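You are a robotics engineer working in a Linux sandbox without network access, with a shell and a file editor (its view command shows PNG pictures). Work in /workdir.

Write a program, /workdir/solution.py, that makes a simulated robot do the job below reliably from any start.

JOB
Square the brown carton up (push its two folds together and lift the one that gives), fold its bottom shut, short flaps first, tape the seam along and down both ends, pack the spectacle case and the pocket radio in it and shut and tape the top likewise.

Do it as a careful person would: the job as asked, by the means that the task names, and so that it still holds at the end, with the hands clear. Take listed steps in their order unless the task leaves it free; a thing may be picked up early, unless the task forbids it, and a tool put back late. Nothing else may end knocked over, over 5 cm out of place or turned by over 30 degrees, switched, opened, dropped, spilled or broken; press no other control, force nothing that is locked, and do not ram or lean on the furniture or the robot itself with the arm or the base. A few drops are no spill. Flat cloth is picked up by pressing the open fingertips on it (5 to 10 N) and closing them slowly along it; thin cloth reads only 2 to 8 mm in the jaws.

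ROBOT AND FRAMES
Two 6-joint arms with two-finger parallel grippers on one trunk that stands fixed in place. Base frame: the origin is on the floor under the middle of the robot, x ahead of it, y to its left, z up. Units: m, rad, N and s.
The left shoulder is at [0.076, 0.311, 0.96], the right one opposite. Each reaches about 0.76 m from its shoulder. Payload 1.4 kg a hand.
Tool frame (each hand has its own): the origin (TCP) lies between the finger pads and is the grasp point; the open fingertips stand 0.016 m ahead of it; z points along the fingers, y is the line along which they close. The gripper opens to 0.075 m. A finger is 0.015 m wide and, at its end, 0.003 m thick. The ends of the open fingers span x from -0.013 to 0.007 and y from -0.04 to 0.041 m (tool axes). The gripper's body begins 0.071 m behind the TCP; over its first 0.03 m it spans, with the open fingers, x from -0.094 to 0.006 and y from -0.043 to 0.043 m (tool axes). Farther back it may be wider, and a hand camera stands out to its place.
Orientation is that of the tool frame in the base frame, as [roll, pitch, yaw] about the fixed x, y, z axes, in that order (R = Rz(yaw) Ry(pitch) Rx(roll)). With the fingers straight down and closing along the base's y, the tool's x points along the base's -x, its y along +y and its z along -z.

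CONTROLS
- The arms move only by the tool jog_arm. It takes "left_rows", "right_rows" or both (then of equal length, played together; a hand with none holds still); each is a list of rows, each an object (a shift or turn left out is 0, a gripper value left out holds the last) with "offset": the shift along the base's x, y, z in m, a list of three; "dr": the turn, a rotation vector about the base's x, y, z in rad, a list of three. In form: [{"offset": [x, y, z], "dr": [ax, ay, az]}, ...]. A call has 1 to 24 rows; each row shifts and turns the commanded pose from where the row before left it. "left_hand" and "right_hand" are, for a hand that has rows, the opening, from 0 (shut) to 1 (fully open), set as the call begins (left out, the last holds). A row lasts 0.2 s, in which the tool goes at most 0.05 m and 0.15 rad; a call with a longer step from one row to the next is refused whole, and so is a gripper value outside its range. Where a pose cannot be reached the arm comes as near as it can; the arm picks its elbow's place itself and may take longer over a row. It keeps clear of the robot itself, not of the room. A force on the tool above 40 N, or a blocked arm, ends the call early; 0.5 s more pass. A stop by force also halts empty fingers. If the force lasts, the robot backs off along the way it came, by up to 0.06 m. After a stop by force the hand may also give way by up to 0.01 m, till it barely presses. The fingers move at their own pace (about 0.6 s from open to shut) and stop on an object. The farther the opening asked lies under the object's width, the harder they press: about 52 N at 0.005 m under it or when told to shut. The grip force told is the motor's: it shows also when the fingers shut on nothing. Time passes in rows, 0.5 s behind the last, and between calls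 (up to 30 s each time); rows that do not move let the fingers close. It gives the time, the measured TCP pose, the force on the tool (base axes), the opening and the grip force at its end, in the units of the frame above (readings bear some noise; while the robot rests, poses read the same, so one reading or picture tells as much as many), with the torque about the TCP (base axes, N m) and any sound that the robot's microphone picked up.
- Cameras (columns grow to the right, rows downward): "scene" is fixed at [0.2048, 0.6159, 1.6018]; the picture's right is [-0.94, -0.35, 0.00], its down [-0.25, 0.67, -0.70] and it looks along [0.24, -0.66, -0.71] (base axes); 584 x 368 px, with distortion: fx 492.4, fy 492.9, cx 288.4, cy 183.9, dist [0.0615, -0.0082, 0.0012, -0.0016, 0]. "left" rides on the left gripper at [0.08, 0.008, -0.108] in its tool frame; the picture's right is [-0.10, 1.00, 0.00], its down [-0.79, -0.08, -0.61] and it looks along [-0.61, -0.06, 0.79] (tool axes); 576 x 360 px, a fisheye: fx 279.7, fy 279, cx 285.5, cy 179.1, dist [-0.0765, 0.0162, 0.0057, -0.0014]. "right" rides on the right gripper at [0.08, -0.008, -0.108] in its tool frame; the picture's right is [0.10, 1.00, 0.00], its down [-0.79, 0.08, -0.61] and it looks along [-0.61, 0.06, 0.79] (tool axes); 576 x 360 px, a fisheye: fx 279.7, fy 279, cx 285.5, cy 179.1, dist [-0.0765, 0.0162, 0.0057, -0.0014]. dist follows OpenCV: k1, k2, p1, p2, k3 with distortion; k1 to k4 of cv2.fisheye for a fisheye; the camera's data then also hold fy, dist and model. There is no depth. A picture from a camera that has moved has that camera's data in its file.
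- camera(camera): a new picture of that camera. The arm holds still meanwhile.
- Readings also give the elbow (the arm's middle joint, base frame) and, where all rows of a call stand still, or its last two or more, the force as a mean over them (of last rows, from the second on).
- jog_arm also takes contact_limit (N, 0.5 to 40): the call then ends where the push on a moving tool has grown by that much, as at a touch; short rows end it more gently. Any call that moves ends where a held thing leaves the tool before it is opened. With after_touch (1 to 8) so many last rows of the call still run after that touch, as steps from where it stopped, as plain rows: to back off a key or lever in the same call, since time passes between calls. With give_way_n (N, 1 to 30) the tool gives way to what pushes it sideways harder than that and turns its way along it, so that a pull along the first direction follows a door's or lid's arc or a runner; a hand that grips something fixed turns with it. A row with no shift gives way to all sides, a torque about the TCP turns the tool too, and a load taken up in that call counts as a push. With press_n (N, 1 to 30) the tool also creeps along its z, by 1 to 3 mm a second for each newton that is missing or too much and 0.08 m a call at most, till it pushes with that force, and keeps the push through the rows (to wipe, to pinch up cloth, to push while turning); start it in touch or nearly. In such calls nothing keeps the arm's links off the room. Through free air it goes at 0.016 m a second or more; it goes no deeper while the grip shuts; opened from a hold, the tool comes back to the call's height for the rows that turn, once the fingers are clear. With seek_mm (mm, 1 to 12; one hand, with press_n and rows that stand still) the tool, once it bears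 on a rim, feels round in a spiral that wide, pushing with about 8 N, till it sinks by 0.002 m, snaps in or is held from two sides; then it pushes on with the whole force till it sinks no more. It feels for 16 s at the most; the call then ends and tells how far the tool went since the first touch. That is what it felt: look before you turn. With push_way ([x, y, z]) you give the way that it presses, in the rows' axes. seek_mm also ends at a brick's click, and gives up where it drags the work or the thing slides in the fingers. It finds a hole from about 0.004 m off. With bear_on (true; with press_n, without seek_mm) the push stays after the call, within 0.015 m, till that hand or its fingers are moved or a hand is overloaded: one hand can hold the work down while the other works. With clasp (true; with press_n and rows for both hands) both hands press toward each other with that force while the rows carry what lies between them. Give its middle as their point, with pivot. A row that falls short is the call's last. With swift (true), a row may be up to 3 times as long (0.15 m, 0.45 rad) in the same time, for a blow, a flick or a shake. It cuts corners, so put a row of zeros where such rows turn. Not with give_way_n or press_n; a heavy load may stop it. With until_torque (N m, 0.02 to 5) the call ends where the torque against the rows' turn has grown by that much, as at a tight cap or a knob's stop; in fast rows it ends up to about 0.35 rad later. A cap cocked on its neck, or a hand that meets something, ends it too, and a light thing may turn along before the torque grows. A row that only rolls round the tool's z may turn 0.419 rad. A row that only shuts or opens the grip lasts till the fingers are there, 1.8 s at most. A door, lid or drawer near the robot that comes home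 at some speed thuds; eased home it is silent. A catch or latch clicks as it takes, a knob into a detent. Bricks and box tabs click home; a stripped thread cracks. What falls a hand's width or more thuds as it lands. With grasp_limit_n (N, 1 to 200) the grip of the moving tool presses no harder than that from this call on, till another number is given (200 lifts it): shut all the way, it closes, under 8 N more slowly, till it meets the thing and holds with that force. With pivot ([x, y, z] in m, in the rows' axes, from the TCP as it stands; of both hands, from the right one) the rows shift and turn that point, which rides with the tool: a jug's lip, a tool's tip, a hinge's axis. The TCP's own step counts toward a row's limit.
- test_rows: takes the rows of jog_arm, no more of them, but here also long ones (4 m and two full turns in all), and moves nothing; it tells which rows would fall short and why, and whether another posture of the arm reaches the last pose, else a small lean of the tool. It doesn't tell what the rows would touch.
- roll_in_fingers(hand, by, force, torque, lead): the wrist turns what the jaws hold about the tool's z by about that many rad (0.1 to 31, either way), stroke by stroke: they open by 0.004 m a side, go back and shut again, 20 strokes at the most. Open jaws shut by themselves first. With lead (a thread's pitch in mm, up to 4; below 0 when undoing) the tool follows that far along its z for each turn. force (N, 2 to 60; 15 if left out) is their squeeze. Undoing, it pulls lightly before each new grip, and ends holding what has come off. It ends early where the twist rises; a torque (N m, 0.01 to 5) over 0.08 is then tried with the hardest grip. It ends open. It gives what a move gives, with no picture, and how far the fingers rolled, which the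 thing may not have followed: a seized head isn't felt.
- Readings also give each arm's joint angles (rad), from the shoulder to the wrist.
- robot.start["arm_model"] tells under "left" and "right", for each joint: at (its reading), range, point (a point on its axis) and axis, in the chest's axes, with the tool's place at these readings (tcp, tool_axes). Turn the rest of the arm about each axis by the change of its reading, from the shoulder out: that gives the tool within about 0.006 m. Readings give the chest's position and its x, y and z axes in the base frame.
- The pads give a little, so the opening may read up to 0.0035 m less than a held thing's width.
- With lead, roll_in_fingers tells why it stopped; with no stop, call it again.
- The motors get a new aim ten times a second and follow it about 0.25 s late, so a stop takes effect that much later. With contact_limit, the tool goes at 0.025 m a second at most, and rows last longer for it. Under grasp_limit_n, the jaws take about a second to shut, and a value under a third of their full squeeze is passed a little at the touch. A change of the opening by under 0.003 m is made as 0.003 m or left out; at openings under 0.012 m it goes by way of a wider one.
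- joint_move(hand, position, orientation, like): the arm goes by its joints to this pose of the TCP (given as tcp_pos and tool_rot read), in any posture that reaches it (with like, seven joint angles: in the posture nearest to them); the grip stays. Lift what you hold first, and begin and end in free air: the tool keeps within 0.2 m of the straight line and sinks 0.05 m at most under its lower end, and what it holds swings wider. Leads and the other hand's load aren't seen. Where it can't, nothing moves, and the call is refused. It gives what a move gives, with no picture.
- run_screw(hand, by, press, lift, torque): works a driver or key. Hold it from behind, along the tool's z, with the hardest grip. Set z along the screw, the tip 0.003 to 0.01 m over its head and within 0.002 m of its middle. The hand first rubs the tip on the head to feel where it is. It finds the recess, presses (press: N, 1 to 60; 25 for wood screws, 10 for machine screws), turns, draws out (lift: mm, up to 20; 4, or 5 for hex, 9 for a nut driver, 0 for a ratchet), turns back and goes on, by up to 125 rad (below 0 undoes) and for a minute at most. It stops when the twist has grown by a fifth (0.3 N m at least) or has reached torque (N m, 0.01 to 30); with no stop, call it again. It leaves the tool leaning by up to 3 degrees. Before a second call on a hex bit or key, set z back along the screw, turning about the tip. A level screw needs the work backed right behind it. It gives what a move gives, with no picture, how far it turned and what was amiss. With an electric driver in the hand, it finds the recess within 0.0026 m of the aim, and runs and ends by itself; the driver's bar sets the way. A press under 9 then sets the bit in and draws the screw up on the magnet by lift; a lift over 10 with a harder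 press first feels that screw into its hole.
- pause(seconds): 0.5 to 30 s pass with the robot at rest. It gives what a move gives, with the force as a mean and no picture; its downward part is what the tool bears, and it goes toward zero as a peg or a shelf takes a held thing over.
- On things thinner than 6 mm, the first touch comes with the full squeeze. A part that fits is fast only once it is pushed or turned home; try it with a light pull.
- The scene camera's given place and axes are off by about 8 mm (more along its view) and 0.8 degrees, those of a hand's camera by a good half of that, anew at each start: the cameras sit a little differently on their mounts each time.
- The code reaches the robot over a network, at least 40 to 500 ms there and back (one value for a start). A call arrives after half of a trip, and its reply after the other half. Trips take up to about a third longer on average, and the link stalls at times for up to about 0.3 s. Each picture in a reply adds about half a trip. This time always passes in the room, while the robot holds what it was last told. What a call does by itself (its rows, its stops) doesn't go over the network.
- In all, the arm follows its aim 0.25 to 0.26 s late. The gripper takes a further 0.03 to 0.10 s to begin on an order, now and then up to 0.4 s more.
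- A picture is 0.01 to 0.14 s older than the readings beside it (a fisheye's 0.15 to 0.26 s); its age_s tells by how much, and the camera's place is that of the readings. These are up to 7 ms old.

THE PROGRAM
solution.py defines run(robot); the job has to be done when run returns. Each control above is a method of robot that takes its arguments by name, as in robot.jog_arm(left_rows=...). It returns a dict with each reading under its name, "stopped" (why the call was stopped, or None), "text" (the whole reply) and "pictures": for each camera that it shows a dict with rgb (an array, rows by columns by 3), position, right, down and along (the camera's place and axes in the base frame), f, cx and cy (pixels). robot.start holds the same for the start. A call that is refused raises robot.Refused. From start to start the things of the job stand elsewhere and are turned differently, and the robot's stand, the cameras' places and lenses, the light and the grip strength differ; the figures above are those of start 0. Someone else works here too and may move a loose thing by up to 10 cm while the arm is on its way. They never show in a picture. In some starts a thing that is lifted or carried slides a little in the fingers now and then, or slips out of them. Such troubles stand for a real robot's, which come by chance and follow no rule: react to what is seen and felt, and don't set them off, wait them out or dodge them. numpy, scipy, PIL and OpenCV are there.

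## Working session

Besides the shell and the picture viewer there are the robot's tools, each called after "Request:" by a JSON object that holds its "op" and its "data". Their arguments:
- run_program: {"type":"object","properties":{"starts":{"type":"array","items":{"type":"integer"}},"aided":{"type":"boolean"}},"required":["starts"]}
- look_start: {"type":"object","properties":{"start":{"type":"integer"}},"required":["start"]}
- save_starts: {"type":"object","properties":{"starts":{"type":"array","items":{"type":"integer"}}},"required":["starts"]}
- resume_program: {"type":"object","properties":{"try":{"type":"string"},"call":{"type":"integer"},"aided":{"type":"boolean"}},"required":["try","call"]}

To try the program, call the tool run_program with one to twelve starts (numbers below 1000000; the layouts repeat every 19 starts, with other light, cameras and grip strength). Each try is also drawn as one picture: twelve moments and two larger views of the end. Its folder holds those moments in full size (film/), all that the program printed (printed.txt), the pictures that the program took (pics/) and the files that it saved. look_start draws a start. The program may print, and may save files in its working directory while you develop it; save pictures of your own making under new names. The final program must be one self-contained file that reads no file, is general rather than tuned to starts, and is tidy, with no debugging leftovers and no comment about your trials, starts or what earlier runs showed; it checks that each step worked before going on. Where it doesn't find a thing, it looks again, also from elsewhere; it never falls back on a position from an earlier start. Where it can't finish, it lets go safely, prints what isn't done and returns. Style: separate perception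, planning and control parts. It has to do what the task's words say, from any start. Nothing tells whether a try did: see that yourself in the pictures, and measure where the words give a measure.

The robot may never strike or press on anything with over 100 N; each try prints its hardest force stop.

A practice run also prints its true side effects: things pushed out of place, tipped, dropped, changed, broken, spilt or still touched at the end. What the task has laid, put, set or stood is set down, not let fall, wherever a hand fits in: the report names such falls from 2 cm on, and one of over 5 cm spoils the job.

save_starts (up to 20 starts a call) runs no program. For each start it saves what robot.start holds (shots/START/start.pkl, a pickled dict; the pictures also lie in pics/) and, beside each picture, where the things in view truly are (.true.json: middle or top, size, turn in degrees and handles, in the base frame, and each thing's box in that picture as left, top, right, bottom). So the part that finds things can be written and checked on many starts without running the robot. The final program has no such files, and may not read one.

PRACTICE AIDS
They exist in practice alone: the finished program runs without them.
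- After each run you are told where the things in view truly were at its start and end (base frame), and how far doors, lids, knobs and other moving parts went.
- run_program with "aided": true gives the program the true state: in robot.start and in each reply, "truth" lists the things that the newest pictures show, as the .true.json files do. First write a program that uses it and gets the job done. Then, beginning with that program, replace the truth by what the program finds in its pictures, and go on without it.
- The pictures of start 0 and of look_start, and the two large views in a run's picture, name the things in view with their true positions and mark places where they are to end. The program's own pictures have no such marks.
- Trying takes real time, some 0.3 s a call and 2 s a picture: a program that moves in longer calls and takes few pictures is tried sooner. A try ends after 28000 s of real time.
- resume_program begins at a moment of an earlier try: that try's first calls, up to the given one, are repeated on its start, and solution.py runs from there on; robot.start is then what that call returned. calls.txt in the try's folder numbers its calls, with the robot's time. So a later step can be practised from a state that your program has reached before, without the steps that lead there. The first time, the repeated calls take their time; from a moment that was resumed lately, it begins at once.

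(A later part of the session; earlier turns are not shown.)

```bash
cd /workdir; cat dev/src/7_skills*
```

```text
# ======================================================================================================================
# Skills
# ======================================================================================================================
class Worker:
    """The single things that the robot can do at this table. Each looks before it touches and checks what came of it."""

    def __init__(self, robot):
        self.world, self.arms = World(), Arms(robot, Calibration())
        self.eyes = Eyes(self.arms, self.world)
        self.holding, self.taken = {}, {}

    # ---------------------------------------------------------------------------------------------- going and looking
    def go(self, aims, gap=None, boxes=None):
        """Takes the hands to their aims, first the one whose aim is freer of the other arm."""
        def freedom(hand):
            spheres = ARMS[hand].spheres(ARMS[hand].solve(*aims[hand].pose())[0], self.arms.shape(hand))
            return room(spheres, [], self.arms.spheres(OTHER[hand]))[spheres[:, 2] > TABLE + 0.06].min()

        for hand in sorted(aims, key=freedom, reverse=True):
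            self.arms.travel(hand, aims[hand], boxes or self.world.obstacles(), gap)

    def survey(self):
        unseen = [span((0.2, -0.9, 0.7), (1.2, 0.6, 0.81)), span((0.57, -0.9, 0.7), (1.2, 0.6, 1.01))]
        views = []
        for eyes, targets in ((((0.27, 0.15, 1.15), (0.27, -0.42, 1.15)), (0.03, -0.4)),
                              (((0.33, 0.0, 1.1), (0.35, -0.6, 1.1)), (0.12, -0.55)),
                              (((0.35, 0.33, 1.1), (0.3, -0.22, 1.12)), (0.22, -0.22))):
            for hand, eye, y in zip(HANDS, eyes, targets):
                aim = viewpoint(hand, np.array([0.5, y, TABLE]), np.array(eye), unseen, self.arms.spheres(OTHER[hand]))
                self.go({hand: aim}, OPEN, unseen)
            views += self.eyes.shoot() if views else self.eyes.first_views()
            if self.eyes.survey(views):
                return
        raise Trouble('not all things of the job were found')

    def lookout(self, hand, thing, offset, boxes=()):
        """An aim from which the hand's camera sees a thing; the offset is ahead, outward and up from it."""
        eye = thing.centre + np.multiply(offset, [1, -SIDES[hand], 1])
        return viewpoint(hand, thing.centre, eye, [*self.world.obstacles(), *thing.hull(), *boxes],
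                         self.arms.spheres(OTHER[hand]))

    def stand_by(self, hand, carton):
        """Takes an idle hand to where it sees the carton and leaves room round it and above it."""
        kept_free = Box(carton.place + TABLE * UP, yawed(carton.yaw), np.array([0.17, 0.17, 0.42]))
        self.go({hand: self.lookout(hand, carton, (-0.13, 0.32, 0.22), [kept_free])})

    def inspect(self, name):
        """Finds a thing anew, with the free hands' cameras taken to one pair of good viewpoints after another."""
        thing = self.world.things[name]
        free = [hand for hand in HANDS if hand not in self.holding and not self.arms.load[hand]]
        for offset in ((-0.17, 0.2, 0.24), (-0.05, 0.24, 0.2), (-0.2, 0.13, 0.32)):
            for hand in free:
                if abs(thing.y - ARMS[hand].base[1]) < 0.65:
                    self.go({hand: self.lookout(hand, thing, offset)})
            if self.eyes.locate(name, self.eyes.shoot()):
                return
        raise Trouble(f'the {name} is not to be seen as it should be')

    def check(self, name):
        """Finds a thing anew, from where the cameras are if that will do. Gives it."""
        if not self.eyes.locate(name, self.eyes.shoot()):
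            self.inspect(name)
        return self.world.things[name]

    def approach(self, name, plan, gap):
        """Takes the hands to the first aims of a plan for a thing, anew if the thing proves to be elsewhere.

        The plan gives those aims and the rest of itself; this gives that rest.
        """
        confirmed = None
        for _ in range(5):
            thing = self.world.things[name]
            aims, rest = plan(thing)
            self.go(aims, gap)
            if self.holding or self.eyes.locate(name, self.eyes.shoot()) or thing is confirmed:
                if thing.apart(self.world.things[name]) < 0.02:
                    return rest
            else:
                self.inspect(name)
                confirmed = self.world.things[name]
        raise Trouble(f'the {name} does not stay where it is')

    def recover(self):
        """Frees the hands after something has gone wrong. A thing that is still in the fingers stays there."""
        arms, world = self.arms, self.world
        self.holding.clear()
        arms.wait(1)
        for hand in HANDS:
            grasp = arms.load[hand]
            if grasp and abs(arms.gap(hand) - grasp.kind.width) > 0.006:
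                held, arms.load[hand] = arms.held(hand), None
                world.put(grasp.kind(*held.centre[:2], bearing(held.axes[:, 0])))
            arms.aim[hand], arms.bias[hand] = Aim(*arms.pose(hand), at=ZERO), np.zeros(6)
        arms.send({hand: [arms.aim[hand]] for hand in HANDS}, 0.01)
        boxes = [box for thing in world.things.values() for box in thing.parts()]
        for hand in HANDS:
            if not arms.load[hand] and arms.gap(hand) > 0.001:
                arms.grip(hand, min(arms.gap(hand) + 0.015, OPEN), grasp_limit_n=200)
            if room(arms.spheres(hand), world.obstacles()).min() < 0.025:
                shift = way_out(hand, *arms.pose(hand), arms.shape(hand), boxes, arms.spheres(OTHER[hand]))
                arms.send({hand: [arms.aim[hand].moved(shift)]}, 0.012)

    # ---------------------------------------------------------------------------------------------------- squaring up
    def drag(self, target):
        """Slides the flat carton to a place under two fingertips."""
        def spot(hand, carton):
            return carton.place + {'left': -0.145, 'right': 0.12}[hand] * carton.along + (TABLE + 3 * CARD) * UP

        def plan(carton):
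            boxes = self.world.surroundings()
            axes = {hand: attitude(hand, [spot(hand, carton) + 0.05 * UP, spot(hand, carton), spot(hand, target)],
                                   [0, 0, 1], [boxes] * 3, tilt=30)[0] for hand in HANDS}
            return {hand: Aim(spot(hand, carton) + 0.05 * UP, axes[hand](0)) for hand in HANDS}, axes

        def aims_at(share, up=0.0, force=6.0):
            there = carton.toward(target, share)
            return {hand: Aim(spot(hand, there) + up * UP, axes[hand](share), -force * UP).bearable(hand, 0.055)
                    for hand in HANDS}

        axes = self.approach(Carton.name, plan, 0.0)
        carton = self.world.carton
        self.arms.reach(aims_at(0, 0.015, 0), within=0.005)
        self.arms.sweep(aims_at, [0, 0], 0.012)
        shares = [*np.linspace(0, 1, 2 + int(carton.apart(target) / 0.02)), 1]
        for first, last in zip(shares, shares[1:]):
            self.arms.track(aims_at, np.linspace(first, last, 4)[1:], feel=UP)
        self.arms.sweep(lambda up: aims_at(1, up, 0), [0, 0.05])
        self.world.put(carton.toward(target, 1))

    def prise(self, push, attitude):
        """Pushes the flat carton's folds together till the right one lifts, and lets it sink back as far as it will."""
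        def plan(carton):
            squaring = Squaring(carton, attitude)
            return {'left': squaring.backing(0, 0, 0.04), 'right': squaring.prising(0, 0.032, 0.04)}, None

        def beside(off, force=0.0):
            return {'left': squaring.backing(0, force=0.5 * force * along - 6 * UP),
                    'right': squaring.prising(0, off, 0, -force * along - 3 * UP)}

        def pushing(corner):
            force = np.interp(corner, [12, 25, 45], [push, 11, 6])
            way = unit(squaring.left_fold + 0.08 * along - squaring.right_fold(corner))
            return {'left': squaring.backing(corner, force=0.9 * force * along - 6 * UP),
                    'right': squaring.prising(corner, force=force * way)}

        def easing(corner):
            return {'left': squaring.backing(30, force=2 * along - 3 * UP),
                    'right': squaring.prising(corner, 0.004 + 0.02 * (45 - corner) / 30)}

        self.approach(Carton.name, plan, 0.0)
        squaring, along = Squaring(self.world.carton, attitude), self.world.carton.along
        self.world.put(squaring.raised(11), squaring.raised(2), squaring.raised(30))
        self.arms.reach({hand: aim.moved(0.012 * UP) for hand, aim in beside(0.032).items()})
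        self.arms.sweep(beside, [0.032], 0.006)
        self.arms.sweep(lambda force: beside(0, force), [6], 0.008)
        self.arms.sweep(pushing, [2], 0.01)
        self.arms.sweep(pushing, np.linspace(2, 14, 8))
        self.arms.sweep(pushing, np.linspace(16, 45, 14))
        self.arms.sweep(easing, np.linspace(42, 14, 8))
        self.arms.send({'left': [squaring.backing(20, 0.004, 0.006), squaring.backing(20, 0.015, 0.04)],
                        'right': [squaring.prising(14, 0.035), squaring.prising(14, 0.035, 0.04)]})

    def erect(self, seconds):
        """Raises the walls past square and holds them there, so that they spring back to square."""
        def plan(carton):
            squaring = Squaring(carton)
            return {'left': squaring.backing(carton.corner, 0, 0.04),
                    'right': squaring.ramping(carton.corner, 0.042, 0.01)}, None

        def raising(corner):
            push = np.interp(corner, [12, 45, 90, 110, 125], [8, 4, 3, 1, 0])
            down = np.interp(corner, [12, 30, 70, 90, 125], [0, 1, 3, 4, 5])
            return {'left': squaring.backing(corner, force=0.8 * push * along - np.interp(corner, [45, 90], [6, 3]) * UP),
                    'right': squaring.ramping(corner, force=-push * along - down * UP)}

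        self.approach(Carton.name, plan, 0.0)
        corner, along, squaring = self.world.carton.corner, self.world.carton.along, Squaring(self.world.carton)
        self.world.put(*map(squaring.raised, (106, 80, 55, 30, 11)))
        self.arms.reach({'left': squaring.backing(corner, 0, 0.012), 'right': squaring.ramping(corner, 0.032)})
        self.arms.send({'left': [squaring.backing(corner, force=-6 * UP)], 'right': [squaring.ramping(corner, 0.005)]}, 0.006)
        self.arms.sweep(raising, [corner], 0.01)
        self.arms.sweep(raising, np.linspace(corner, 106, 2 + int((106 - corner) / 4)))
        self.arms.send({'left': [squaring.backing(90, 0.008, 0.005), squaring.backing(90, 0.025, 0.035)]})
        self.go({'left': self.lookout('left', squaring.raised(135), (-0.15, 0.26, 0.24))},
                boxes=self.world.surroundings() + self.world.carton.parts())
        self.arms.send({'right': [raising(corner)['right'] for corner in np.linspace(108, 140, 11)]})
        self.arms.wait(seconds)
        self.arms.send({'right': [squaring.ramping(corner, force=-UP) for corner in np.linspace(135, 110, 6)]
                        + [squaring.ramping(110 - back, 0.0007 * back, 0.0007 * back) for back in range(4, 41, 5)]})
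        self.world.put(*map(squaring.raised, (88, 60, 30, 11)))

    def feel_card(self, hand):
        if not 0.001 < self.arms.gap(hand) < 2 * CARD:
            raise Trouble('the flap is not between the fingers')

    def upend(self, target):
        """Stands the lying carton up at a place, with its near mouth on top."""
        def plan(carton):
            upending = Upending(carton, target).choose_pinch(self.world.surroundings())
            return {'left': upending.astride(0.06)}, upending.pinch

        self.stand_by('right', min(self.world.carton, target, key=lambda carton: carton.y))
        arms, pinch = self.arms, self.approach(Carton.name, plan, Upending.GAP)
        upending = Upending(self.world.carton, target, pinch)
        arms.reach({'left': upending.astride(0.04)}, within=0.005)
        arms.send({'left': [upending.astride(0), upending.aim(0).moved(0.008 * UP, 0.4 * UP)]}, 0.012)
        arms.grip('left', 0.0, 7, grasp_limit_n=30)
        note('upend', 0, arms.gap('left'))
        self.feel_card('left')
        self.world.put(target, upending.carton, replace(target, lying=True))
        for first in np.arange(0.04, 1, 0.12):
            errors = arms.track(lambda share: {'left': upending.aim(share, force=0.7 * (share < 0.95) * UP)},
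                                np.linspace(first, first + 0.12, 5)[1:])
            note('upend', first + 0.12, arms.gap('left'), errors)
        arms.grip('left', 0.03, grasp_limit_n=200)
        arms.send({'left': [upending.aim(1, back) for back in (0.01, 0.06)]})

    # ------------------------------------------------------------------------------ moving the carton between two tips
    def clasp(self, way, outcome, stops, force, spin=ZERO):
        """Takes the carton between two fingertips on its end walls and moves them along a way.

        For a carton and a share of the move, `way` gives the point between the tips, their yaw and the carton's boxes.
        For a carton, `outcome` gives what it should be after the move.
        """
        def spot(hand, carton, share, half):
            middle, yaw, _ = way(carton, share)
            return middle + SIDES[hand] * half * heading(yaw)

        def plan(carton):
            shares, offs = (0, 0, 0.25, 0.5, 0.75, 1, 1), (0.035, 0.005, 0.005, 0.005, 0.005, 0.005, 0.035)
            scenes = [way(carton, share)[2] + self.world.surroundings() for share in shares]
            points = {hand: [spot(hand, carton, share, END + off) for share, off in zip(shares, offs)] for hand in HANDS}
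            axes = {hand: attitude(hand, points[hand], shares, scenes, spin=spin)[0] for hand in HANDS}
            return {hand: Aim(points[hand][0], axes[hand](0)) for hand in HANDS}, axes

        def aims_at(share, off=0.0):
            along = heading(way(carton, share)[1])
            return {hand: Aim(spot(hand, carton, share, half + off), axes[hand](share), -side * force * along * (off == 0),
                              tip_toward(axes[hand](share), -side * along)) for hand, side in SIDES.items()}

        axes = self.approach(Carton.name, plan, 0.0)
        carton, half, reached = self.world.carton, END, 0
        self.world.put(outcome(carton), carton)
        self.arms.reach(aims_at(0, 0.02), within=0.01)
        self.arms.reach(aims_at(0, 0.007), within=0.004)
        for share in [0, 0, *stops]:
            errors = self.arms.sweep(aims_at, np.linspace(reached, share, 4)[1:])
            along, reached = heading(way(carton, share)[1]), share
            wider = (errors['right'] - errors['left']) @ along / 2
            half += wider
            note('clasp', share, half, errors['left'], errors['right'])
            if abs(half - END) > 0.012:
                raise Trouble('the carton is not between the fingertips')
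            for hand, side in SIDES.items():
                self.arms.learn(hand, side * wider * along)
        self.arms.sweep(lambda off: aims_at(1, off), [1e-4, 0.015, 0.035])
< truncated lines 257-270 >
...turn with it, and keep its lower edge just off the table even if it trails them.
        """
        def way(carton, share):
            tilt = 90 * share
            axes = carton.axes @ about(0, -np.radians(tilt))
            rise = max(SIDE * sin(t) + carton.depth * cos(t) for t in (tilt, tilt * share ** 0.6)) + 0.008 * sin(2 * tilt)
            middle = carton.place + 0.04 * share * carton.across + (TABLE + rise) * UP
            return middle - 0.025 * axes[:, 1], carton.yaw, [Box(middle, axes, np.array([END, SIDE, carton.depth]))]

        def outcome(carton):
            return Carton(*(carton.place + 0.04 * carton.across)[:2], carton.yaw, shut=True)

        self.clasp(way, outcome, [0.06, *np.linspace(0, 1, 9)[1:], 1], 12.0, -np.pi / 2 * self.world.carton.along)

    # -------------------------------------------------------------------------------------------------------- folding
    def fold(self, *choices):
        """Of several choices of strokes for the hands, makes the easiest; the fingertips stay on the flaps."""
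        def plan(carton):
            others = {OTHER[hand]: self.arms.spheres(hand) for hand in self.holding}
            strokes, axes = easiest_strokes(carton, choices, self.world.surroundings(), others)
            return {hand: Aim(strokes[hand].touch(carton, 0, 0.025)[0], axes[hand](0)) for hand in strokes}, (strokes, axes)

        def aim(hand, bend, off=0.0):
            point, normal = strokes[hand].touch(carton, bend, off)
            turn = axes[hand](bend / full_bend(carton, {hand: strokes[hand]}))
            return Aim(point, turn, strokes[hand].force(carton, bend) * (off == 0), tip_toward(turn, -normal))

        strokes, axes = self.approach(Carton.name, plan, 0.0)
        carton = self.world.carton
        full = full_bend(carton, strokes)
        self.arms.reach({hand: aim(hand, 0, 0.012) for hand in strokes}, within=0.004)
        bends = [0, *np.linspace(0, full, 2 + int(full / 11)), full + 2]
        for first, last in zip(bends, bends[1:]):
            errors = self.arms.sweep(lambda bend: {hand: aim(hand, bend) for hand in strokes}, np.linspace(first, last, 4)[1:])
            for hand, stroke in strokes.items():
                self.arms.learn(hand, errors[hand] * UP * stroke.holds(carton, last))
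                reached = min(last, full_bend(carton, {hand: stroke}))
                back = [aim(hand, bend, 0.001).moved(0.012 * UP) for bend in np.linspace(reached, reached / 3, 10)]
                rise = (carton.centre[2] + 0.142 - back[-1].point[2]) * UP - 0.025 * back[-1].axes[:, 2] * [1, 1, 0]
                self.holding[hand] = back + [back[-1].moved(rise)]
            lag = max(errors[hand] @ stroke.touch(carton, last)[1] for hand, stroke in strokes.items())
            note('fold', last, lag * 1000, *errors.values(), *(self.arms.reading[hand + '_force'] for hand in strokes))
            if lag > 0.015:
                raise Trouble('a flap does not fold')
        self.world.put(carton.folded({stroke.wall: stroke.angle for stroke in strokes.values()}))

    def crease(self, wall):
        """Bends a long flap in so far that it stays over the short flaps' edges."""
        def plan(carton):
            creasing = Creasing(carton, wall).choose_slant(self.world.surroundings(), self.arms.spheres('right'))
            return {'left': creasing.aim(carton.flaps[wall], 0.06)}, creasing.slant

        arms, slant = self.arms, self.approach(Carton.name, plan, Creasing.GAP)
        creasing, start = Creasing(self.world.carton, wall, slant), self.world.carton.flaps[wall]
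        arms.reach({'left': creasing.aim(start, 0.045)}, within=0.004)
        arms.reach({'left': creasing.aim(start)}, 0.012, 0.004)
        arms.grip('left', 0.0, 7, grasp_limit_n=40)
        note('crease', 0, arms.gap('left'))
        self.feel_card('left')
        angles = np.linspace(start, Creasing.DEEPEST, 7)
        for first, last in zip(angles, [*angles[1:], angles[-1]]):
            errors = arms.track(lambda angle: {'left': creasing.aim(angle, force=-3 * cos(angle) * UP)},
                                np.linspace(first, last, 4)[1:])
            lag = np.degrees(norm(turn_between(arms.pose('left')[1], creasing.aim(last).axes)))
            note('crease', last, arms.gap('left'), errors, lag, arms.reading['left_force'])
        arms.wait(4)
        note('peek', 'creased')
        arms.sweep(lambda angle: {'left': creasing.aim(angle)}, np.linspace(Creasing.DEEPEST, Creasing.RESTING, 6))
        arms.grip('left', 0.02, grasp_limit_n=200)
        arms.send({'left': [creasing.aim(Creasing.RESTING, back) for back in (0.01, 0.06)]})
        self.world.put(self.world.carton.folded({wall: Creasing.RESTING}))

    def let_go(self, *hands):
        """Takes the hands off what they hold, back the way they came."""
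        self.arms.send({hand: self.holding.pop(hand) for hand in hands})

    # ------------------------------------------------------------------------------------------- taking and laying down
    def take(self, hand, grasp, squeeze, rise):
        """Grips a thing and lifts it."""
        def plan(thing):
            skewed = grasp.skewed(hand, thing, self.world.surroundings(thing.name))[0]
            return {hand: skewed.on(thing, 0.08)}, skewed

        kind = grasp.kind
        skewed, thing = self.approach(kind.name, plan, grasp.opening), self.world.things[kind.name]
        self.arms.reach({hand: skewed.on(thing, 0.04)})
        self.arms.reach({hand: skewed.on(thing)}, 0.012, 0.004)
        self.arms.grip(hand, 0.0, 8, grasp_limit_n=squeeze)
        note('gap', self.arms.gap(hand))
        if abs(self.arms.gap(hand) - kind.width) > 0.006:
            raise Trouble(f'the {kind.name} is not in the fingers as it should be')
        self.arms.load[hand], self.taken[hand] = grasp, thing
        del self.world.things[kind.name]
        self.arms.track(lambda up: {hand: skewed.on(thing, up)}, [0, 0.015, 0.03], 0.01)
        self.arms.send({hand: [skewed.on(thing, rise)]})
        return thing

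    def lay(self, hand, thing, grasp):
        """Lowers the thing in the hand on to its place from a little above that, and opens the fingers."""
        self.arms.reach({hand: grasp.on(thing, 0.015)}, 0.012, 0.004)
        self.arms.send({hand: [grasp.on(thing), grasp.on(thing, 0, -thing.WEIGHT * UP)]}, 0.005)
        self.arms.load[hand] = None
        self.arms.send({hand: [grasp.on(thing, -0.002)]}, 0.005)
        self.arms.grip(hand, thing.width + (0.03 if isinstance(thing, Gun) else 0.01))
        self.world.put(thing)
        self.arms.send({hand: [grasp.on(thing, 0.01), grasp.on(thing, 0.08)]}, 0.015)

    def lay_back(self, hand):
        """Lays the thing in the hand down where it was taken."""
        thing = self.taken[hand]
        grasp = self.arms.load[hand].skewed(hand, thing, self.world.surroundings())[0]
        self.go({hand: grasp.on(thing, 0.08)})
        self.lay(hand, thing, grasp)

    def move_gun(self, plan, *places):
        """Carries the tape gun low over the table, in a grasp that also suits these places, to where a plan has it."""
        if self.arms.load['right']:
            self.lay_back('right')
        carrying = carrying_for([self.world.things[Gun.name], *places], self.world)
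        gun = self.take('right', carrying, 200, 0.03)
        target, start = plan(gun, carrying), self.arms.aim['right']
        skew = turn_between(carrying.on(gun).axes, start.axes)

        def aims_at(share):
            tcp, axes = carrying.on(gun.toward(target, share), 0.03).pose()
            return {'right': Aim(tcp, turned(skew * (1 - share)) @ axes, at=ZERO)}

        self.arms.track(aims_at, np.linspace(0, 1, 9))
        self.lay('right', target, carrying)
        if self.check(Gun.name).apart(target) > 0.03:
            raise Trouble('the tape gun does not lie where it should')

    def pack(self, name):
        if self.arms.load['left']:
            self.lay_back('left')
        self.stand_by('right', self.world.carton)
        packing = packing_for(self.world.things[name], self.world)
        grasp = packing.grasp
        self.take('left', grasp, 25, 0.08)
        self.approach(Carton.name, lambda carton: ({'left': grasp.on(packing.way(carton)[0])}, None), None)
        over, within, there = packing.way(self.world.carton)
        for aim in (grasp.on(over), grasp.on(within), grasp.on(there, 0.055)):
            self.arms.reach({'left': aim}, within=0.004)
        self.lay('left', there, grasp)
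        self.arms.send({'left': [grasp.on(within), grasp.on(over)]})
        del self.world.things[name]

    # --------------------------------------------------------------------------------------------------------- taping
    def sight_gun(self):
        """Holds the tape gun beyond the carton's right end and looks how it sits in the fingers."""
        carton = self.world.carton
        self.go({'right': Seam(carton, self.arms.load['right']).rolling(0.19, 0.05, 80)})
        for back, aside, up in ((0.08, 0.0, 0.2), (0.05, -0.08, 0.16), (0.12, 0.05, 0.25)):
            eye = carton.top - back * carton.along + aside * carton.across + up * UP
            target = carton.top + 0.17 * carton.along + 0.1 * UP
            self.go({'left': viewpoint('left', target, eye, self.world.obstacles(), self.arms.spheres('right'))}, OPEN)
            if self.eyes.locate_load('right', self.eyes.shoot(('left', 'scene'))):
                return
        raise Trouble('the tape gun is not to be seen in the fingers')

    def press_shut(self):
        """Presses both long flaps down with the left hand's open fingers, and keeps them there."""
        self.approach(Carton.name, lambda carton: ({'left': Seam(carton).pressing(0.075)}, None), 0.05)
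        arms, carton, seam = self.arms, self.world.carton, Seam(self.world.carton)
        arms.reach({'left': seam.pressing(0.055)})
        for up, force in ((0.04, 1), (0.025, 5), (0.007, 8)):
            arms.send({'left': [seam.pressing(up, -force * UP)] * 2}, 0.01)
        error = arms.send({'left': [seam.pressing(0.003, 1.5 * seam.along - 11 * UP).bearable('left', 0.095)]})['left']
        note('pressing', error @ seam.carton.axes)
        self.holding['left'] = [seam.pressing(0, -4 * UP), seam.pressing(0.02), seam.pressing(0.03).moved(-0.04 * seam.along)]
        self.world.put(carton.folded(dict.fromkeys(range(4), 90)), carton)
        if abs(error[2]) > 0.012:
            raise Trouble('the long flaps do not shut')

    def start_tape(self, roller):
        """Sticks the tape low on the right end wall, and draws it up and over the edge."""
        along, wall, over, low = roller.seam.along, Seam.WALL, Seam.OVER, Seam.LOW
        roller.roll((0.18, 0.03, 80), (0.17, -0.02, 80), step=0.02)
        for push in (4.5, 5.5, 6.5):
            roller.roll_each([(place, low, 80) for place in (0.155, 0.145, 0.135)], step=0.02)
            sounds = roller.roll_each([(wall, low, 80, -force) for force in (2, 3.5, push)], feel=along, step=0.007)
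            sounds += roller.roll_each([(wall, up, 80, -push, 1) for up in (-0.035, -0.022)], feel=along)
            if 'rip' in sounds and 'snap' not in sounds:
                break
            roller.roll((wall, -0.022, 80), (0.155, -0.022, 80))
        else:
            raise Trouble('the tape does not stick')
        sounds = roller.roll((wall, -0.01, 80, -4.5, 1), feel=along)
        sounds += roller.roll((wall, -0.005, 80, -2, 1), (wall, 0.004, 80, -1, 1), (0.119, over, 80, -1, 0),
                              (0.105, over, 80, -1, -2), (0.1, over, 80, -1, -4), feel=UP)
        return sounds + roller.roll_each([(place, over, 79, -1, -6) for place in (0.085, 0.07)], feel=UP)

    def run_tape(self, roller):
        """Draws the tape along the seam and down the left end wall; the left hand makes way and holds from the side."""
        seam, wall, over = roller.seam, Seam.WALL, Seam.OVER
        steadying = Seam(self.world.carton, seam.grasp).steadying(self.world.surroundings())
        self.let_go('left')
        self.go({'left': steadying.moved(seam.aside)}, 0.0)
        dips = ((0.06, 70), (0.045, 61), (0.03, 52), (0.005, 45), (-0.02, 40), (-0.045, 37), (-0.07, 35))
        sounds = roller.roll_each([(place, over, dip, -1, -7) for place, dip in dips], feel=UP)
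        self.arms.reach({'left': steadying.moved(0.02 * UP)}, within=0.01)
        self.arms.send({'left': [steadying.moved(ZERO, -force * UP).bearable('left', 0.095) for force in (2, 10)]}, 0.01)
        self.holding['left'] = [steadying, steadying.moved(0.03 * UP)]
        sounds += roller.roll_each([(-0.09, over, 33, -1, -5), (-0.105, over, 31, -1, -5)], feel=UP)
        sounds += roller.roll((-0.11, over, 30, -1, -2), (-0.12, 0.011, 30, -1, -1), (-0.128, 0.002, 29, 0, -1),
                              (-0.127, -0.008, 28, 1, -1))
        pushes = ((-0.01, 3), (-0.02, 4.5), (-0.033, 4.5))
        return sounds + roller.roll_each([(-wall, up, 28, push, -1) for up, push in pushes], feel=seam.along)

    def cut_tape(self, roller):
        """Tilts the tape gun on the left end wall till its blade cuts the tape, and takes both hands off."""
        wall, low = Seam.WALL, Seam.LOW
        stations = [(low, 28, 4.5), *((low, dip, 3.5) for dip in (36, 44, 52, 58)), (low + 0.012, 60, 2), (-0.02, 62, 1)]
        for up, dip, push in stations:
            cut = 'snap' in roller.roll((-wall, up, dip, push, -1), feel=roller.seam.along)
            if cut:
                break
        sounds = roller.roll((-wall, up, dip), (-0.15, -0.04, 56), (-0.16, 0.0, 56), (-0.16, 0.05, 56))
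        self.let_go('left')
        if not cut and 'snap' not in sounds:
            raise Trouble('the tape is not cut')

    def tape(self):
        """Draws tape from the gun in the right hand up the carton's right end, along its seam and down its left end."""
        self.sight_gun()
        self.press_shut()
        roller = Roller(self.arms, Seam(self.world.carton, self.arms.load['right']))
        sounds = self.start_tape(roller) + self.run_tape(roller)
        self.cut_tape(roller)
        if 'snap' in sounds:
            raise Trouble('the tape has parted on the way')

    def check_tape(self):
        """Looks whether the flaps stay shut and tape covers the whole seam."""
        for offset in ((-0.17, 0.2, 0.24), (-0.08, 0.14, 0.3)):
            for hand in HANDS:
                self.go({hand: self.lookout(hand, self.world.carton, offset)})
            views = self.eyes.shoot()
            if self.eyes.locate(Carton.name, views):
                seen, taped = taped_spots([self.eyes.calibration.correct(view) for view in views], self.world.carton)
                note('taped', ''.join('T' if t else 'x' if s else '.' for s, t in zip(seen, taped)))
                if min(self.world.carton.flaps[NEAR:]) > 75 and taped.sum() >= max(seen.sum() - 1, 8):
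                    return
        raise Trouble('the seam is not seen to be taped')
```

```bash
cd /workdir; for s in 10 14 15 17; do echo == $s; sed -n '/folding the bottom/,$p' runs/074_start$s/detail.txt | cut -c1-230; done | head -220
```

```text
== 10
STEP folding the bottom shut
#69 t=133 folding the bottom shut
attitude left 0.769 (21.2 2.44 -20.3)
attitude right 0.867 (-27 10.9 5.57)
strokes ((0 -0.04 154 0) (1 -0.04 154 0)) (0.769 0.867)
  #75 look ok 0.97/4.6 C(0.417 -0.134 -80.2 up c87.2 [1, 1, -1, 0]) ERR 8 5 z0.856 y0.6 t90 c=87 b:1/-0/0/-1 t:0/-0/1/0
fold 0 -0.362 [0 0 1] [-1 2 1] (-1.3 1.6 -0.3) (0.9 -0.5 0)
fold 10.9 3.48 [0 3 1] [0 -4 0] (1.4 2 3.1) (-0.3 -2.4 1.8)
fold 21.9 5.11 [1 1 0] [0 -5 1] (-2.5 5.4 0.4) (-4 -3.8 0.2)
fold 32.8 0.819 [1 1 0] [0 0 1] (-1.7 3.7 3.6) (-0.4 -3.8 2.2)
fold 43.8 -0.132 [2 -1 1] [0 3 -1] (-2 4.4 1.8) (2.4 -2.5 4.7)
fold 54.7 1.31 [2 0 2] [0 1 2] (0.4 3.6 3.5) (-1.9 -3.6 2.6)
fold 65.6 0.148 [1 -2 -1] [-1 2 1] (-1 3.8 3.3) (-0.1 -1.5 3.9)
fold 76.6 1.35 [1 -2 -1] [-2 2 2] (-1.3 3.4 2.9) (1.4 -1.4 5.4)
fold 87.5 -0.0728 [1 -1 0] [-2 1 -1] (-3.3 3.3 2) (-0.5 0.4 3.7)
fold 98.5 0.85 [1 -2 1] [-1 0 -2] (-2.2 2.1 1.6) (-1.3 0.2 2.1)
fold 109 -0.802 [1 -2 -2] [-1 1 -3] (4.8 -4.8 3.3) (-0.9 1.8 2.9)
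fold 120 -1.2 [-1 1 -3] [-1 2 -3] (3.7 -6.3 2.2) (0 4.3 2.8)
fold 131 -0.818 [-5 5 -2] [1 1 -2] (-1.6 0.5 1.8) (-3.7 2.4 0.2)
fold 142 -3.56 [-5 4 -2] [3 -4 0] (1.9 -5.3 3) (-1.8 2.3 1)
fold 153 -3.92 [-5 5 -1] [3 -4 1] (3.2 -5.9 1) (-1.1 3 0.9)
fold 155 -3.76 [-4 6 -2] [3 -4 1] (-1.7 -4.2 1.1) (-0.6 3 0.9)
peek held
taping place 0.998 (0.439 -0.141 -46.9)
attitude left 1.32 [0 0 0]
attitude right 1.09 (3.44 6.87 3.52)
  #101 look ok 0.88/4.5 C(0.418 -0.139 -81.5 up c87.6 [90, 90, -2, -2]) ERR 6 1 z0.856 y0.7 t90 c=87 b:99/100/-2/-2 t:0/-0/1/0
clasp 0 0.114 [1 0 0] [0 -1 1]
clasp 0 0.114 [1 0 0] [0 0 1]
clasp 0.333 0.113 [2 1 -5] [0 2 1]
clasp 0.667 0.113 [2 0 -2] [-1 -1 2]
clasp 1 0.113 [0 1 -2] [0 1 1]
clasp 1 0.113 [-1 0 -1] [0 1 1]
  #114 look ok 0.86/4.5,0.86/4.5 C(0.445 -0.133 -46.4 up c87.7 [87, 90, -3, 0]) ERR 6 1 z0.856 y0.2 t90 c=87 b:97/97/-2/-1 t:0/-0/1/0
attitude left 1.31 (8.17 -0.193 3.02)
attitude right 1.32 (-0.341 -0.152 -0.332)
strokes ((3 -0.003 90 0) (2 0.003 90 0)) (1.31 1.32)
  #120 look ok 0.95/4.6 C(0.446 -0.132 -46.1 up c87.4 [87, 90, 1, 0]) ERR 7 2 z0.856 y0.5 t90 c=87 b:97/97/-2/-1 t:0/-0/1/0
fold 0 1.05 [-4 -1 -7] [-2 1 -3] (3 0.9 1.1) (-1.2 -0.8 -0.6)
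fold 10.1 3.6 [3 3 -5] [-5 -3 -10] (7.1 2.5 1.8) (-4.2 -2.5 0)
fold 20.1 7.42 [8 5 -4] [-8 -2 -9] (3.1 5.8 0.9) (-5.8 -5.4 1.9)
fold 30.2 1.26 [4 -2 0] [-3 -1 -5] (6.8 2.6 3.5) (-5.5 -3.4 2.6)
fold 40.2 -1.13 [-2 -1 -3] [-1 1 -2] (6.5 1.7 2.2) (-6.3 -5.3 2.3)
fold 50.3 1.57 [-23 -10 -8] [6 2 6] (1.7 0.4 3.1) (-0.7 -2.8 3.3)
fold 60.3 5.91 [-13 -1 -3] [5 1 9] (2.1 -0.9 4) (-4.8 -1.1 4.9)
fold 70.4 2.31 [0 3 2] [4 -1 3] (0.9 -0.1 4.6) (-0.3 -1.6 5.6)
fold 80.4 3.94 [3 3 3] [-16 -5 -26] (-5.2 2.9 5.2) (-0.2 0.3 -0.4)
fold 90.5 3.51 [6 2 4] [-7 -4 -10] (1 -1.3 4.8) (0.1 0.6 0.1)
fold 92.5 -1.43 [6 2 -1] [-6 -2 -10] (0.2 -1.5 5.3) (-1.3 0.4 0.7)
peek held
  #139 look ok 0.79/4.7,0.86/4.6 C(0.501 -0.091 -38.1 up c87.1 [87, 90, 14, 42]) ERR 7 4 z0.856 y0.3 t90 c=87 b:91/94/15/42 t:0/-0/-1/-
#139 TROUBLE ['fold_bottom', 'fold_long_flaps']
  #146 look ok 0.84/4.6 C(0.501 -0.090 -38.1 up c87.1 [87, 89, 14, 42]) ERR 7 5 z0.856 y0.4 t90 c=87 b:91/94/15/42 t:0/-0/-1/2
taping place 0.998 (0.439 -0.141 -46.9)
attitude left 1.32 [0 0 0]
attitude right 0.523 (-4.85 2.82 -5.24)
  #152 look ok 0.78/4.5 0.78/4.5 C(0.501 -0.091 -38.0 up c87.7 [87, 89, 16, 42]) ERR 7 5 z0.856 y0.4 t90 c=87 b:91/94/15/42 t:0/-0/-1/2
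clasp 0 0.112 [3 1 5] [1 2 0]
clasp 0 0.112 [2 -2 2] [2 -1 0]
clasp 0.25 0.112 [1 -3 0] [1 -2 -1]
clasp 0.5 0.112 [-1 0 -4] [0 0 0]
clasp 0.75 0.112 [-1 1 -4] [-3 1 0]
clasp 1 0.112 [-1 2 -4] [-2 1 0]
clasp 1 0.112 [-1 2 -4] [-2 1 1]
  #167 look ok 0.93/4.4,0.27/8.7 C(0.437 -0.140 -46.8 up c87.6 [87, 89, 17, 43]) ERR 7 3 z0.856 y0.4 t90 c=87 b:91/94/15/42 t:0/-0/0/0
attitude left 1.32 [0 0 0]
attitude right 1.32 [0 0 0]
strokes ((3 -0.003 90 0) (2 0.003 90 0)) (1.32 1.32)
  #174 look ok 0.91/4.3 C(0.436 -0.139 -47.0 up c87.3 [92, 89, 15, 42]) ERR 6 4 z0.856 y0.1 t90 c=87 b:91/94/15/42 t:0/-0/0/0
fold 0 0.15 [-3 -1 -4] [-2 0 -4] (0.9 0.5 0.5) (-2 -0.9 0.5)
fold 10.7 -0.896 [-3 1 -6] [0 0 -3] (2.1 1.8 3.8) (-2.6 -2.2 1.2)
fold 21.3 -0.112 [-1 3 -7] [-1 0 -2] (0.4 2.7 2.4) (-3.9 -3 1.6)
fold 32 0.597 [3 7 -7] [-1 1 1] (1.5 0.4 3.9) (-3.4 -3.5 5)
fold 42.6 1.65 [6 8 -3] [-1 0 1] (0.9 1.7 4.4) (-2.2 -4 5.9)
fold 53.3 1.59 [6 7 -2] [-1 1 2] (1 2.3 3.5) (-0.5 -1.6 7.5)
fold 63.9 -1.84 [-2 -1 -2] [-1 1 -2] (0.7 0.9 3.1) (2.1 0.6 6.4)
fold 74.6 -0.883 [-3 -1 -2] [-2 1 -1] (0.2 1 3.4) (-0.5 0.3 5.4)
fold 76.6 -1.39 [-4 -3 -2] [-2 0 -1] (-4 3.1 2.5) (-1.4 0 7.1)
peek held
  #191 look ok 0.86/4.3,0.74/4.3 C(0.455 -0.127 -49.4 up c87.1 [93, 88, 53, 53]) ERR 6 4 z0.856 y0.3 t90 c=87 b:91/94/52/52 t:0/-0/0/2
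STEP laying the tape gun ready
#191 t=373 laying the tape gun ready
== 14
STEP folding the bottom shut
#86 t=136 folding the bottom shut
attitude left 0.755 (24.5 1.49 -14.9)
attitude right 0.83 (-26.7 12.4 1.24)
strokes ((0 -0.04 154 0) (1 -0.04 154 0)) (0.755 0.83)
  #92 look ok 0.87/4.7 C(0.417 -0.136 -79.6 up c86.6 [-4, -4, -1, 0]) ERR 5 -4 z0.856 y0.1 t90 c=87 b:0/-0/0/-1 t:1/-0/1/0
fold 0 -2.6 [-1 -3 1] [-2 3 0] (-2.5 1.4 0.1) (1.1 0 0.4)
fold 10.5 0.939 [0 1 0] [-1 0 -1] (1.6 0.8 0.8) (-1.5 -2 -1.2)
fold 21 3.71 [0 3 1] [0 -4 0] (-2.3 4.4 1) (-1 -4 0.4)
fold 31.5 4.46 [0 4 -4] [0 -4 2] (-3.7 7.5 3) (0.4 -3.5 2.2)
fold 42 1.82 [0 1 -4] [-1 -1 2] (-3.7 6.9 1.5) (-1.7 -3.5 3.7)
fold 52.6 1.43 [0 3 -1] [-1 2 1] (-4.2 6.5 2.2) (0.2 -2.3 3.9)
fold 63.1 1.42 [0 3 0] [-1 3 2] (-2 5.8 2.6) (0.1 -3.1 5)
fold 73.6 1.19 [2 2 1] [-1 2 1] (-1.7 5 3.2) (1.6 -0.6 5)
fold 84.1 -0.383 [2 -1 -1] [-1 0 0] (-5 6.7 2) (1.7 -0.2 5.6)
fold 94.6 0.799 [2 -1 1] [-1 1 0] (-1.5 3.6 3) (-1.1 -0.8 5.1)
fold 105 4.1 [2 -3 4] [-1 1 -3] (-1.4 4.6 3.6) (-2.3 0.5 3.4)
fold 116 0.967 [1 -4 -1] [-1 1 -3] (-0.9 0 3.8) (-1.6 2.6 1.8)
fold 126 0.606 [-1 -4 -4] [0 2 -1] (-3.1 2.3 1.5) (-2.6 3.1 1.4)
fold 137 -0.913 [-3 0 -1] [2 -1 -2] (4.7 -5.5 2.1) (-2.6 1.8 1.1)
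fold 147 -1.4 [-4 1 -1] [3 -1 0] (-0.4 -1.5 1.4) (-1.7 3.8 1)
fold 158 -3.99 [-4 4 -1] [3 -5 2] (2.5 -6.5 0.5) (-5.1 3.6 0)
fold 160 -3.89 [-4 4 -1] [4 -5 2] (-0.7 -2.3 1.9) (0 2.8 1.6)
peek held
taping place 0.998 (0.439 -0.14 -47.1)
attitude left 1.32 (-0.144 -0.0587 0.355)
attitude right 1.07 (12.9 4.69 0.506)
  #118 look ok 0.92/4.7 C(0.422 -0.145 -79.1 up c86.4 [90, 90, -2, -1]) ERR 5 -6 z0.856 y1.1 t90 c=87 b:98/98/-2/-2 t:1/-0/1/0
clasp 0 0.113 [0 -1 3] [-1 0 3]
clasp 0 0.113 [0 0 0] [1 0 1]
clasp 0.333 0.112 [2 0 -4] [-1 0 0]
clasp 0.667 0.112 [0 -2 -1] [1 1 0]
clasp 1 0.111 [0 0 -1] [-1 1 0]
clasp 1 0.111 [-1 0 -1] [0 0 0]
  #132 look ok 0.88/4.6,0.20/5.5 C(0.440 -0.142 -45.4 up c88.3 [90, 90, -2, -3]) ERR 6 -7 z0.856 y0.0 t90 c=87 b:96/95/-1/-2 t:1/-0/1/0
attitude left 1.31 (8.95 -0.746 1.37)
attitude right 1.32 (-0.208 0.087 0.163)
strokes ((3 -0.003 90 0) (2 0.003 90 0)) (1.31 1.32)
  #138 look ok 0.93/5.0 C(0.438 -0.140 -45.7 up c88.0 [90, 90, -1, -5]) ERR 4 -5 z0.856 y-0.3 t90 c=87 b:96/95/-1/-2 t:1/-0/1/0
fold 0 -0.532 [-7 -5 -4] [0 1 0] (2.1 0.4 0.5) (-1.1 -1 0.2)
fold 10.6 2.35 [-2 1 -5] [-3 -2 -6] (3.4 -0.9 -0.1) (-3 -0.8 0.5)
fold 21.2 5.89 [6 5 -5] [-5 -3 -10] (6.1 1.9 2.5) (-4.1 -4.7 -1.5)
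fold 31.8 10.4 [10 8 -3] [-4 -2 -3] (-0.6 6.1 0.5) (-5.9 -4.7 2.2)
fold 42.3 5.67 [9 2 -1] [-4 -1 -3] (8.9 1.5 3.1) (-6.1 -4.8 3)
fold 52.9 0.642 [3 1 -2] [-4 1 -4] (3.3 3.6 4.3) (-4.5 -5.1 3.4)
fold 63.5 1.18 [4 2 -1] [-5 1 -4] (1.6 5 3.8) (-4.5 -3.6 4.8)
fold 74.1 5.67 [-22 -9 -2] [7 3 8] (3.8 -1.3 3.8) (-4.8 -1.9 3.5)
fold 84.7 14.5 [-16 -4 4] [9 3 16] (0.2 -0.8 5.2) (-0.9 -0.2 6.2)
fold 95.3 19.9 [-12 -3 7] [11 4 20] (-2.2 0 6.8) (0 -0.1 9.1)
#149 TROUBLE ['fold_bottom', 'fold_long_flaps', 'fold']
  #157 look ok 0.46/5.3 0.62/5.3 C(0.471 -0.116 -41.4 up c87.6 [90, 89, 34, 23]) ERR 5 -6 z0.856 y0.7 t90 c=89 b:94/89/34/40 t:1/-0/-1/2
taping place 0.998 (0.439 -0.14 -47.1)
attitude left 1.32 [0 0 0]
attitude right 0.807 (-7.83 -4.14 1.75)
  #164 look ok 0.82/4.6 C(0.473 -0.117 -42.4 up c90.2 [90, 89, 26, 29]) ERR 7 -7 z0.856 y-0.3 t90 c=89 b:94/89/34/40 t:1/-0/-1/2
clasp 0 0.112 [4 1 5] [0 2 1]
clasp 0 0.112 [1 0 1] [1 0 0]
clasp 0.5 0.112 [0 -4 1] [2 -2 2]
clasp 1 0.112 [-1 0 -3] [2 1 3]
clasp 1 0.112 [-1 0 -3] [0 1 3]
  #176 look ok 0.95/4.5,0.95/4.5 C(0.438 -0.142 -47.2 up c88.7 [90, 89, 26, 39]) ERR 6 -8 z0.856 y-0.4 t90 c=88 b:94/89/34/40 t:1/-0/0/0
attitude left 1.32 (-0.308 -0.187 -0.0544)
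attitude right 1.32 [0 0 0]
strokes ((3 -0.003 90 0) (2 0.003 90 0)) (1.32 1.32)
  #183 look ok 0.82/4.8 C(0.439 -0.140 -46.6 up c88.5 [90, 89, 32, 40]) ERR 8 -6 z0.856 y0.2 t90 c=88 b:94/89/34/40 t:1/-0/0/0
fold 0 -0.411 [-6 -1 -5] [1 0 0] (0.4 1.1 1.7) (-1.2 -0.4 0.6)
fold 9.72 0.0947 [-2 3 -5] [0 -1 -1] (4.2 -0.3 1.3) (-2.1 -1.5 0.5)
fold 19.4 -1.36 [-3 3 -7] [-1 -1 -3] (3.1 0.1 4.5) (-3.9 -2.4 2.5)
fold 29.2 -0.59 [-2 3 -5] [-4 -2 -3] (4.2 -0.1 5.3) (-3.8 -1.9 4.7)
fold 38.9 -0.129 [0 4 -1] [-6 -2 -2] (1.1 2.2 5.4) (-2.1 -2 4.3)
fold 48.6 5.02 [5 0 5] [-7 -1 -3] (1.2 -0.3 5.1) (-2.7 -1.4 4.2)
fold 58.3 3.76 [6 -1 4] [-2 0 -1] (0.2 1.2 4.4) (-4.2 -0.4 3.9)
fold 60.3 2.35 [5 -1 2] [0 2 -1] (1.7 0.8 5.6) (-1.8 -0.6 3.9)
peek held
  #198 look ok 0.76/4.8,0.40/5.0 0.76/4.8,0.53/5.0 C(0.433 -0.144 -46.5 up c88.0 [94, 88, 50, 49]) ERR 7 -5 z0.856 y0.2 t90 c=88 b:94/89/52/50 t:1/-0/-0/1
STEP laying the tape gun ready
#198 t=325 laying the tape gun ready
== 15
STEP folding the bottom shut
#90 t=144 folding the bottom shut
attitude left 0.385 (41.5 -2.9 -38)
attitude right 0.671 (-20.1 13.8 3.16)
strokes ((0 -0.04 154 0) (1 -0.04 154 0)) (0.385 0.671)
attitude left 0.592 (21 -0.916 15.6)
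attitude right 0.64 (-24.6 -7.87 -7.88)
strokes ((0 0 154 0) (1 0 154 0)) (0.592 0.64)
  #96 look ok 0.81/4.8 C(0.437 -0.194 -79.0 up c86.3 [-8, -2, 2, -1]) ERR -0 -1 z0.856 y0.2 t90 c=88 b:0/-0/1/-0 t:-0/-0/1/1
fold 0 -3.45 [-1 -3 3] [-3 4 0] (-1.8 0.5 -0.8) (0.4 -1.2 -0.3)
fold 10.8 1.79 [-1 2 -1] [-1 -1 0] (-1.9 2.8 -1.7) (0.9 -1.9 0)
fold 21.6 5.26 [-2 5 -1] [1 -5 2] (-2 5.6 -0.1) (1.4 -3.9 2.9)
fold 32.4 2.94 [-1 3 -1] [2 -2 1] (-1.8 6 2.2) (1.2 -4.6 4.6)
fold 43.1 0.66 [-1 2 -2] [1 2 1] (-2.2 4.7 2) (0.4 -3.2 4.8)
fold 53.9 0.169 [-1 2 -2] [1 2 2] (-1.1 4.9 2.5) (-1.6 -2.7 3.4)
fold 64.7 0.759 [0 2 -1] [1 3 2] (0.4 2.3 3.7) (-1.1 -1.5 3)
fold 75.5 0.172 [0 2 -3] [1 3 1] (-3.6 6.2 2.1) (1.2 -0.6 4.9)
fold 86.3 0.0619 [0 3 0] [0 2 0] (-2.1 4.2 2.8) (3.1 -0.8 3.9)
fold 97.1 2.02 [0 2 2] [0 -1 -2] (0.6 1.2 3.5) (1.8 -0.2 3.3)
fold 108 -0.359 [0 1 -1] [-1 0 0] (-0.6 0.5 4) (3.2 2.3 3.4)
fold 119 -1.54 [1 0 -2] [-2 -1 -1] (1.5 -1.2 4.7) (0.5 1.2 3)
fold 129 -1.29 [1 -1 -2] [-2 -1 -2] (1.7 -2.3 3.7) (0 1.6 3.1)
fold 140 -0.299 [2 -1 -3] [-2 0 -1] (-0.8 -0.7 2) (-0.2 4.3 2.6)
fold 151 2.69 [1 -2 2] [-1 -3 4] (3.8 -5.9 2.3) (0.7 4.7 4.8)
fold 162 4.62 [1 -2 6] [-1 -2 4] (3.6 -5.6 2.9) (-0.9 4.2 6.4)
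fold 164 3.27 [1 -1 5] [2 -2 5] (-0.1 -1.6 3.4) (-0.8 4.7 9)
peek held
taping place 0.913 (0.482 -0.165 -44.1)
attitude left 1.32 (-0.0433 0.0659 0.418)
attitude right 0.59 (3.47 3.42 2.34)
  #122 look ok 0.86/4.6 C(0.441 -0.200 -78.6 up c87.7 [91, 91, 1, -1]) ERR 0 -7 z0.856 y-0.2 t90 c=87 b:87/90/1/-1 t:-0/-0/-0/1
clasp 0 0.112 [0 -3 4] [3 0 1]
clasp 0 0.112 [0 -2 4] [2 -1 0]
clasp 0.25 0.112 [6 -1 3] [-1 -3 3]
clasp 0.5 0.111 [7 2 1] [-1 -1 2]
clasp 0.75 0.111 [2 0 0] [0 -1 2]
clasp 1 0.111 [-4 -1 -1] [-1 1 0]
clasp 1 0.111 [-3 -1 -1] [-1 1 0]
  #137 look ok 0.97/4.6,0.16/5.7 C(0.482 -0.168 -40.9 up c88.6 [91, 91, 1, -3]) ERR 2 -8 z0.856 y-0.3 t90 c=87 b:86/90/1/-1 t:-0/-0/0/1
attitude left 1.3 (13.9 1.43 2.63)
attitude right 1.32 (0.15 0.0268 0.0506)
strokes ((3 -0.003 90 0) (2 0.003 90 0)) (1.3 1.32)
  #143 look ok 0.90/4.9 C(0.483 -0.166 -41.4 up c88.0 [91, 91, 1, -4]) ERR 3 -6 z0.856 y-0.8 t90 c=87 b:86/90/1/-1 t:-0/-0/0/1
fold 0 0.174 [-6 -5 -3] [-1 1 1] (0.8 0.2 0.1) (-0.4 -0.8 -0.2)
fold 10.4 2.42 [2 2 -9] [-3 -2 -6] (4.2 2.7 0.4) (-2 -2.9 -0.1)
fold 20.9 6.85 [6 7 -7] [-3 -5 -4] (2.8 4.5 1.5) (-6.1 -5 1.7)
fold 31.3 9.74 [8 10 -3] [0 -1 -3] (6 5.4 2.7) (-6.9 -3.9 1.7)
fold 41.7 -0.141 [-6 -10 3] [-2 -2 -3] (-1.7 5.6 1.9) (-5 -4.1 3.3)
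fold 52.1 -0.363 [-23 -12 -1] [4 5 4] (-1 1.2 4.6) (-2.8 -1.9 4.3)
fold 62.6 6.86 [-14 -4 1] [3 4 10] (-2.4 1.4 4.5) (-2.8 -2 4.3)
fold 73 11.9 [-9 0 4] [3 5 14] (-2.9 1.1 5.5) (-0.2 -0.2 7.7)
fold 83.4 12.5 [-7 -3 -5] [4 5 13] (-9.1 2.3 5.6) (0 -0.7 10)
fold 93.9 13.8 [0 0 0] [4 5 14] (-7 0.6 5.6) (0.7 -0.3 12.4)
fold 95.9 13.4 [0 0 1] [4 4 13] (-5.5 -0.5 5) (0.7 0.6 15.5)
peek held
  #161 look ok 0.94/4.9,0.92/4.9 C(0.493 -0.159 -39.8 up c87.6 [91, 92, 36, 36]) ERR 4 -6 z0.856 y0.2 t90 c=88 b:88/89/38/37 t:-0/-0/0/1
STEP laying the tape gun ready
#161 t=268 laying the tape gun ready
```

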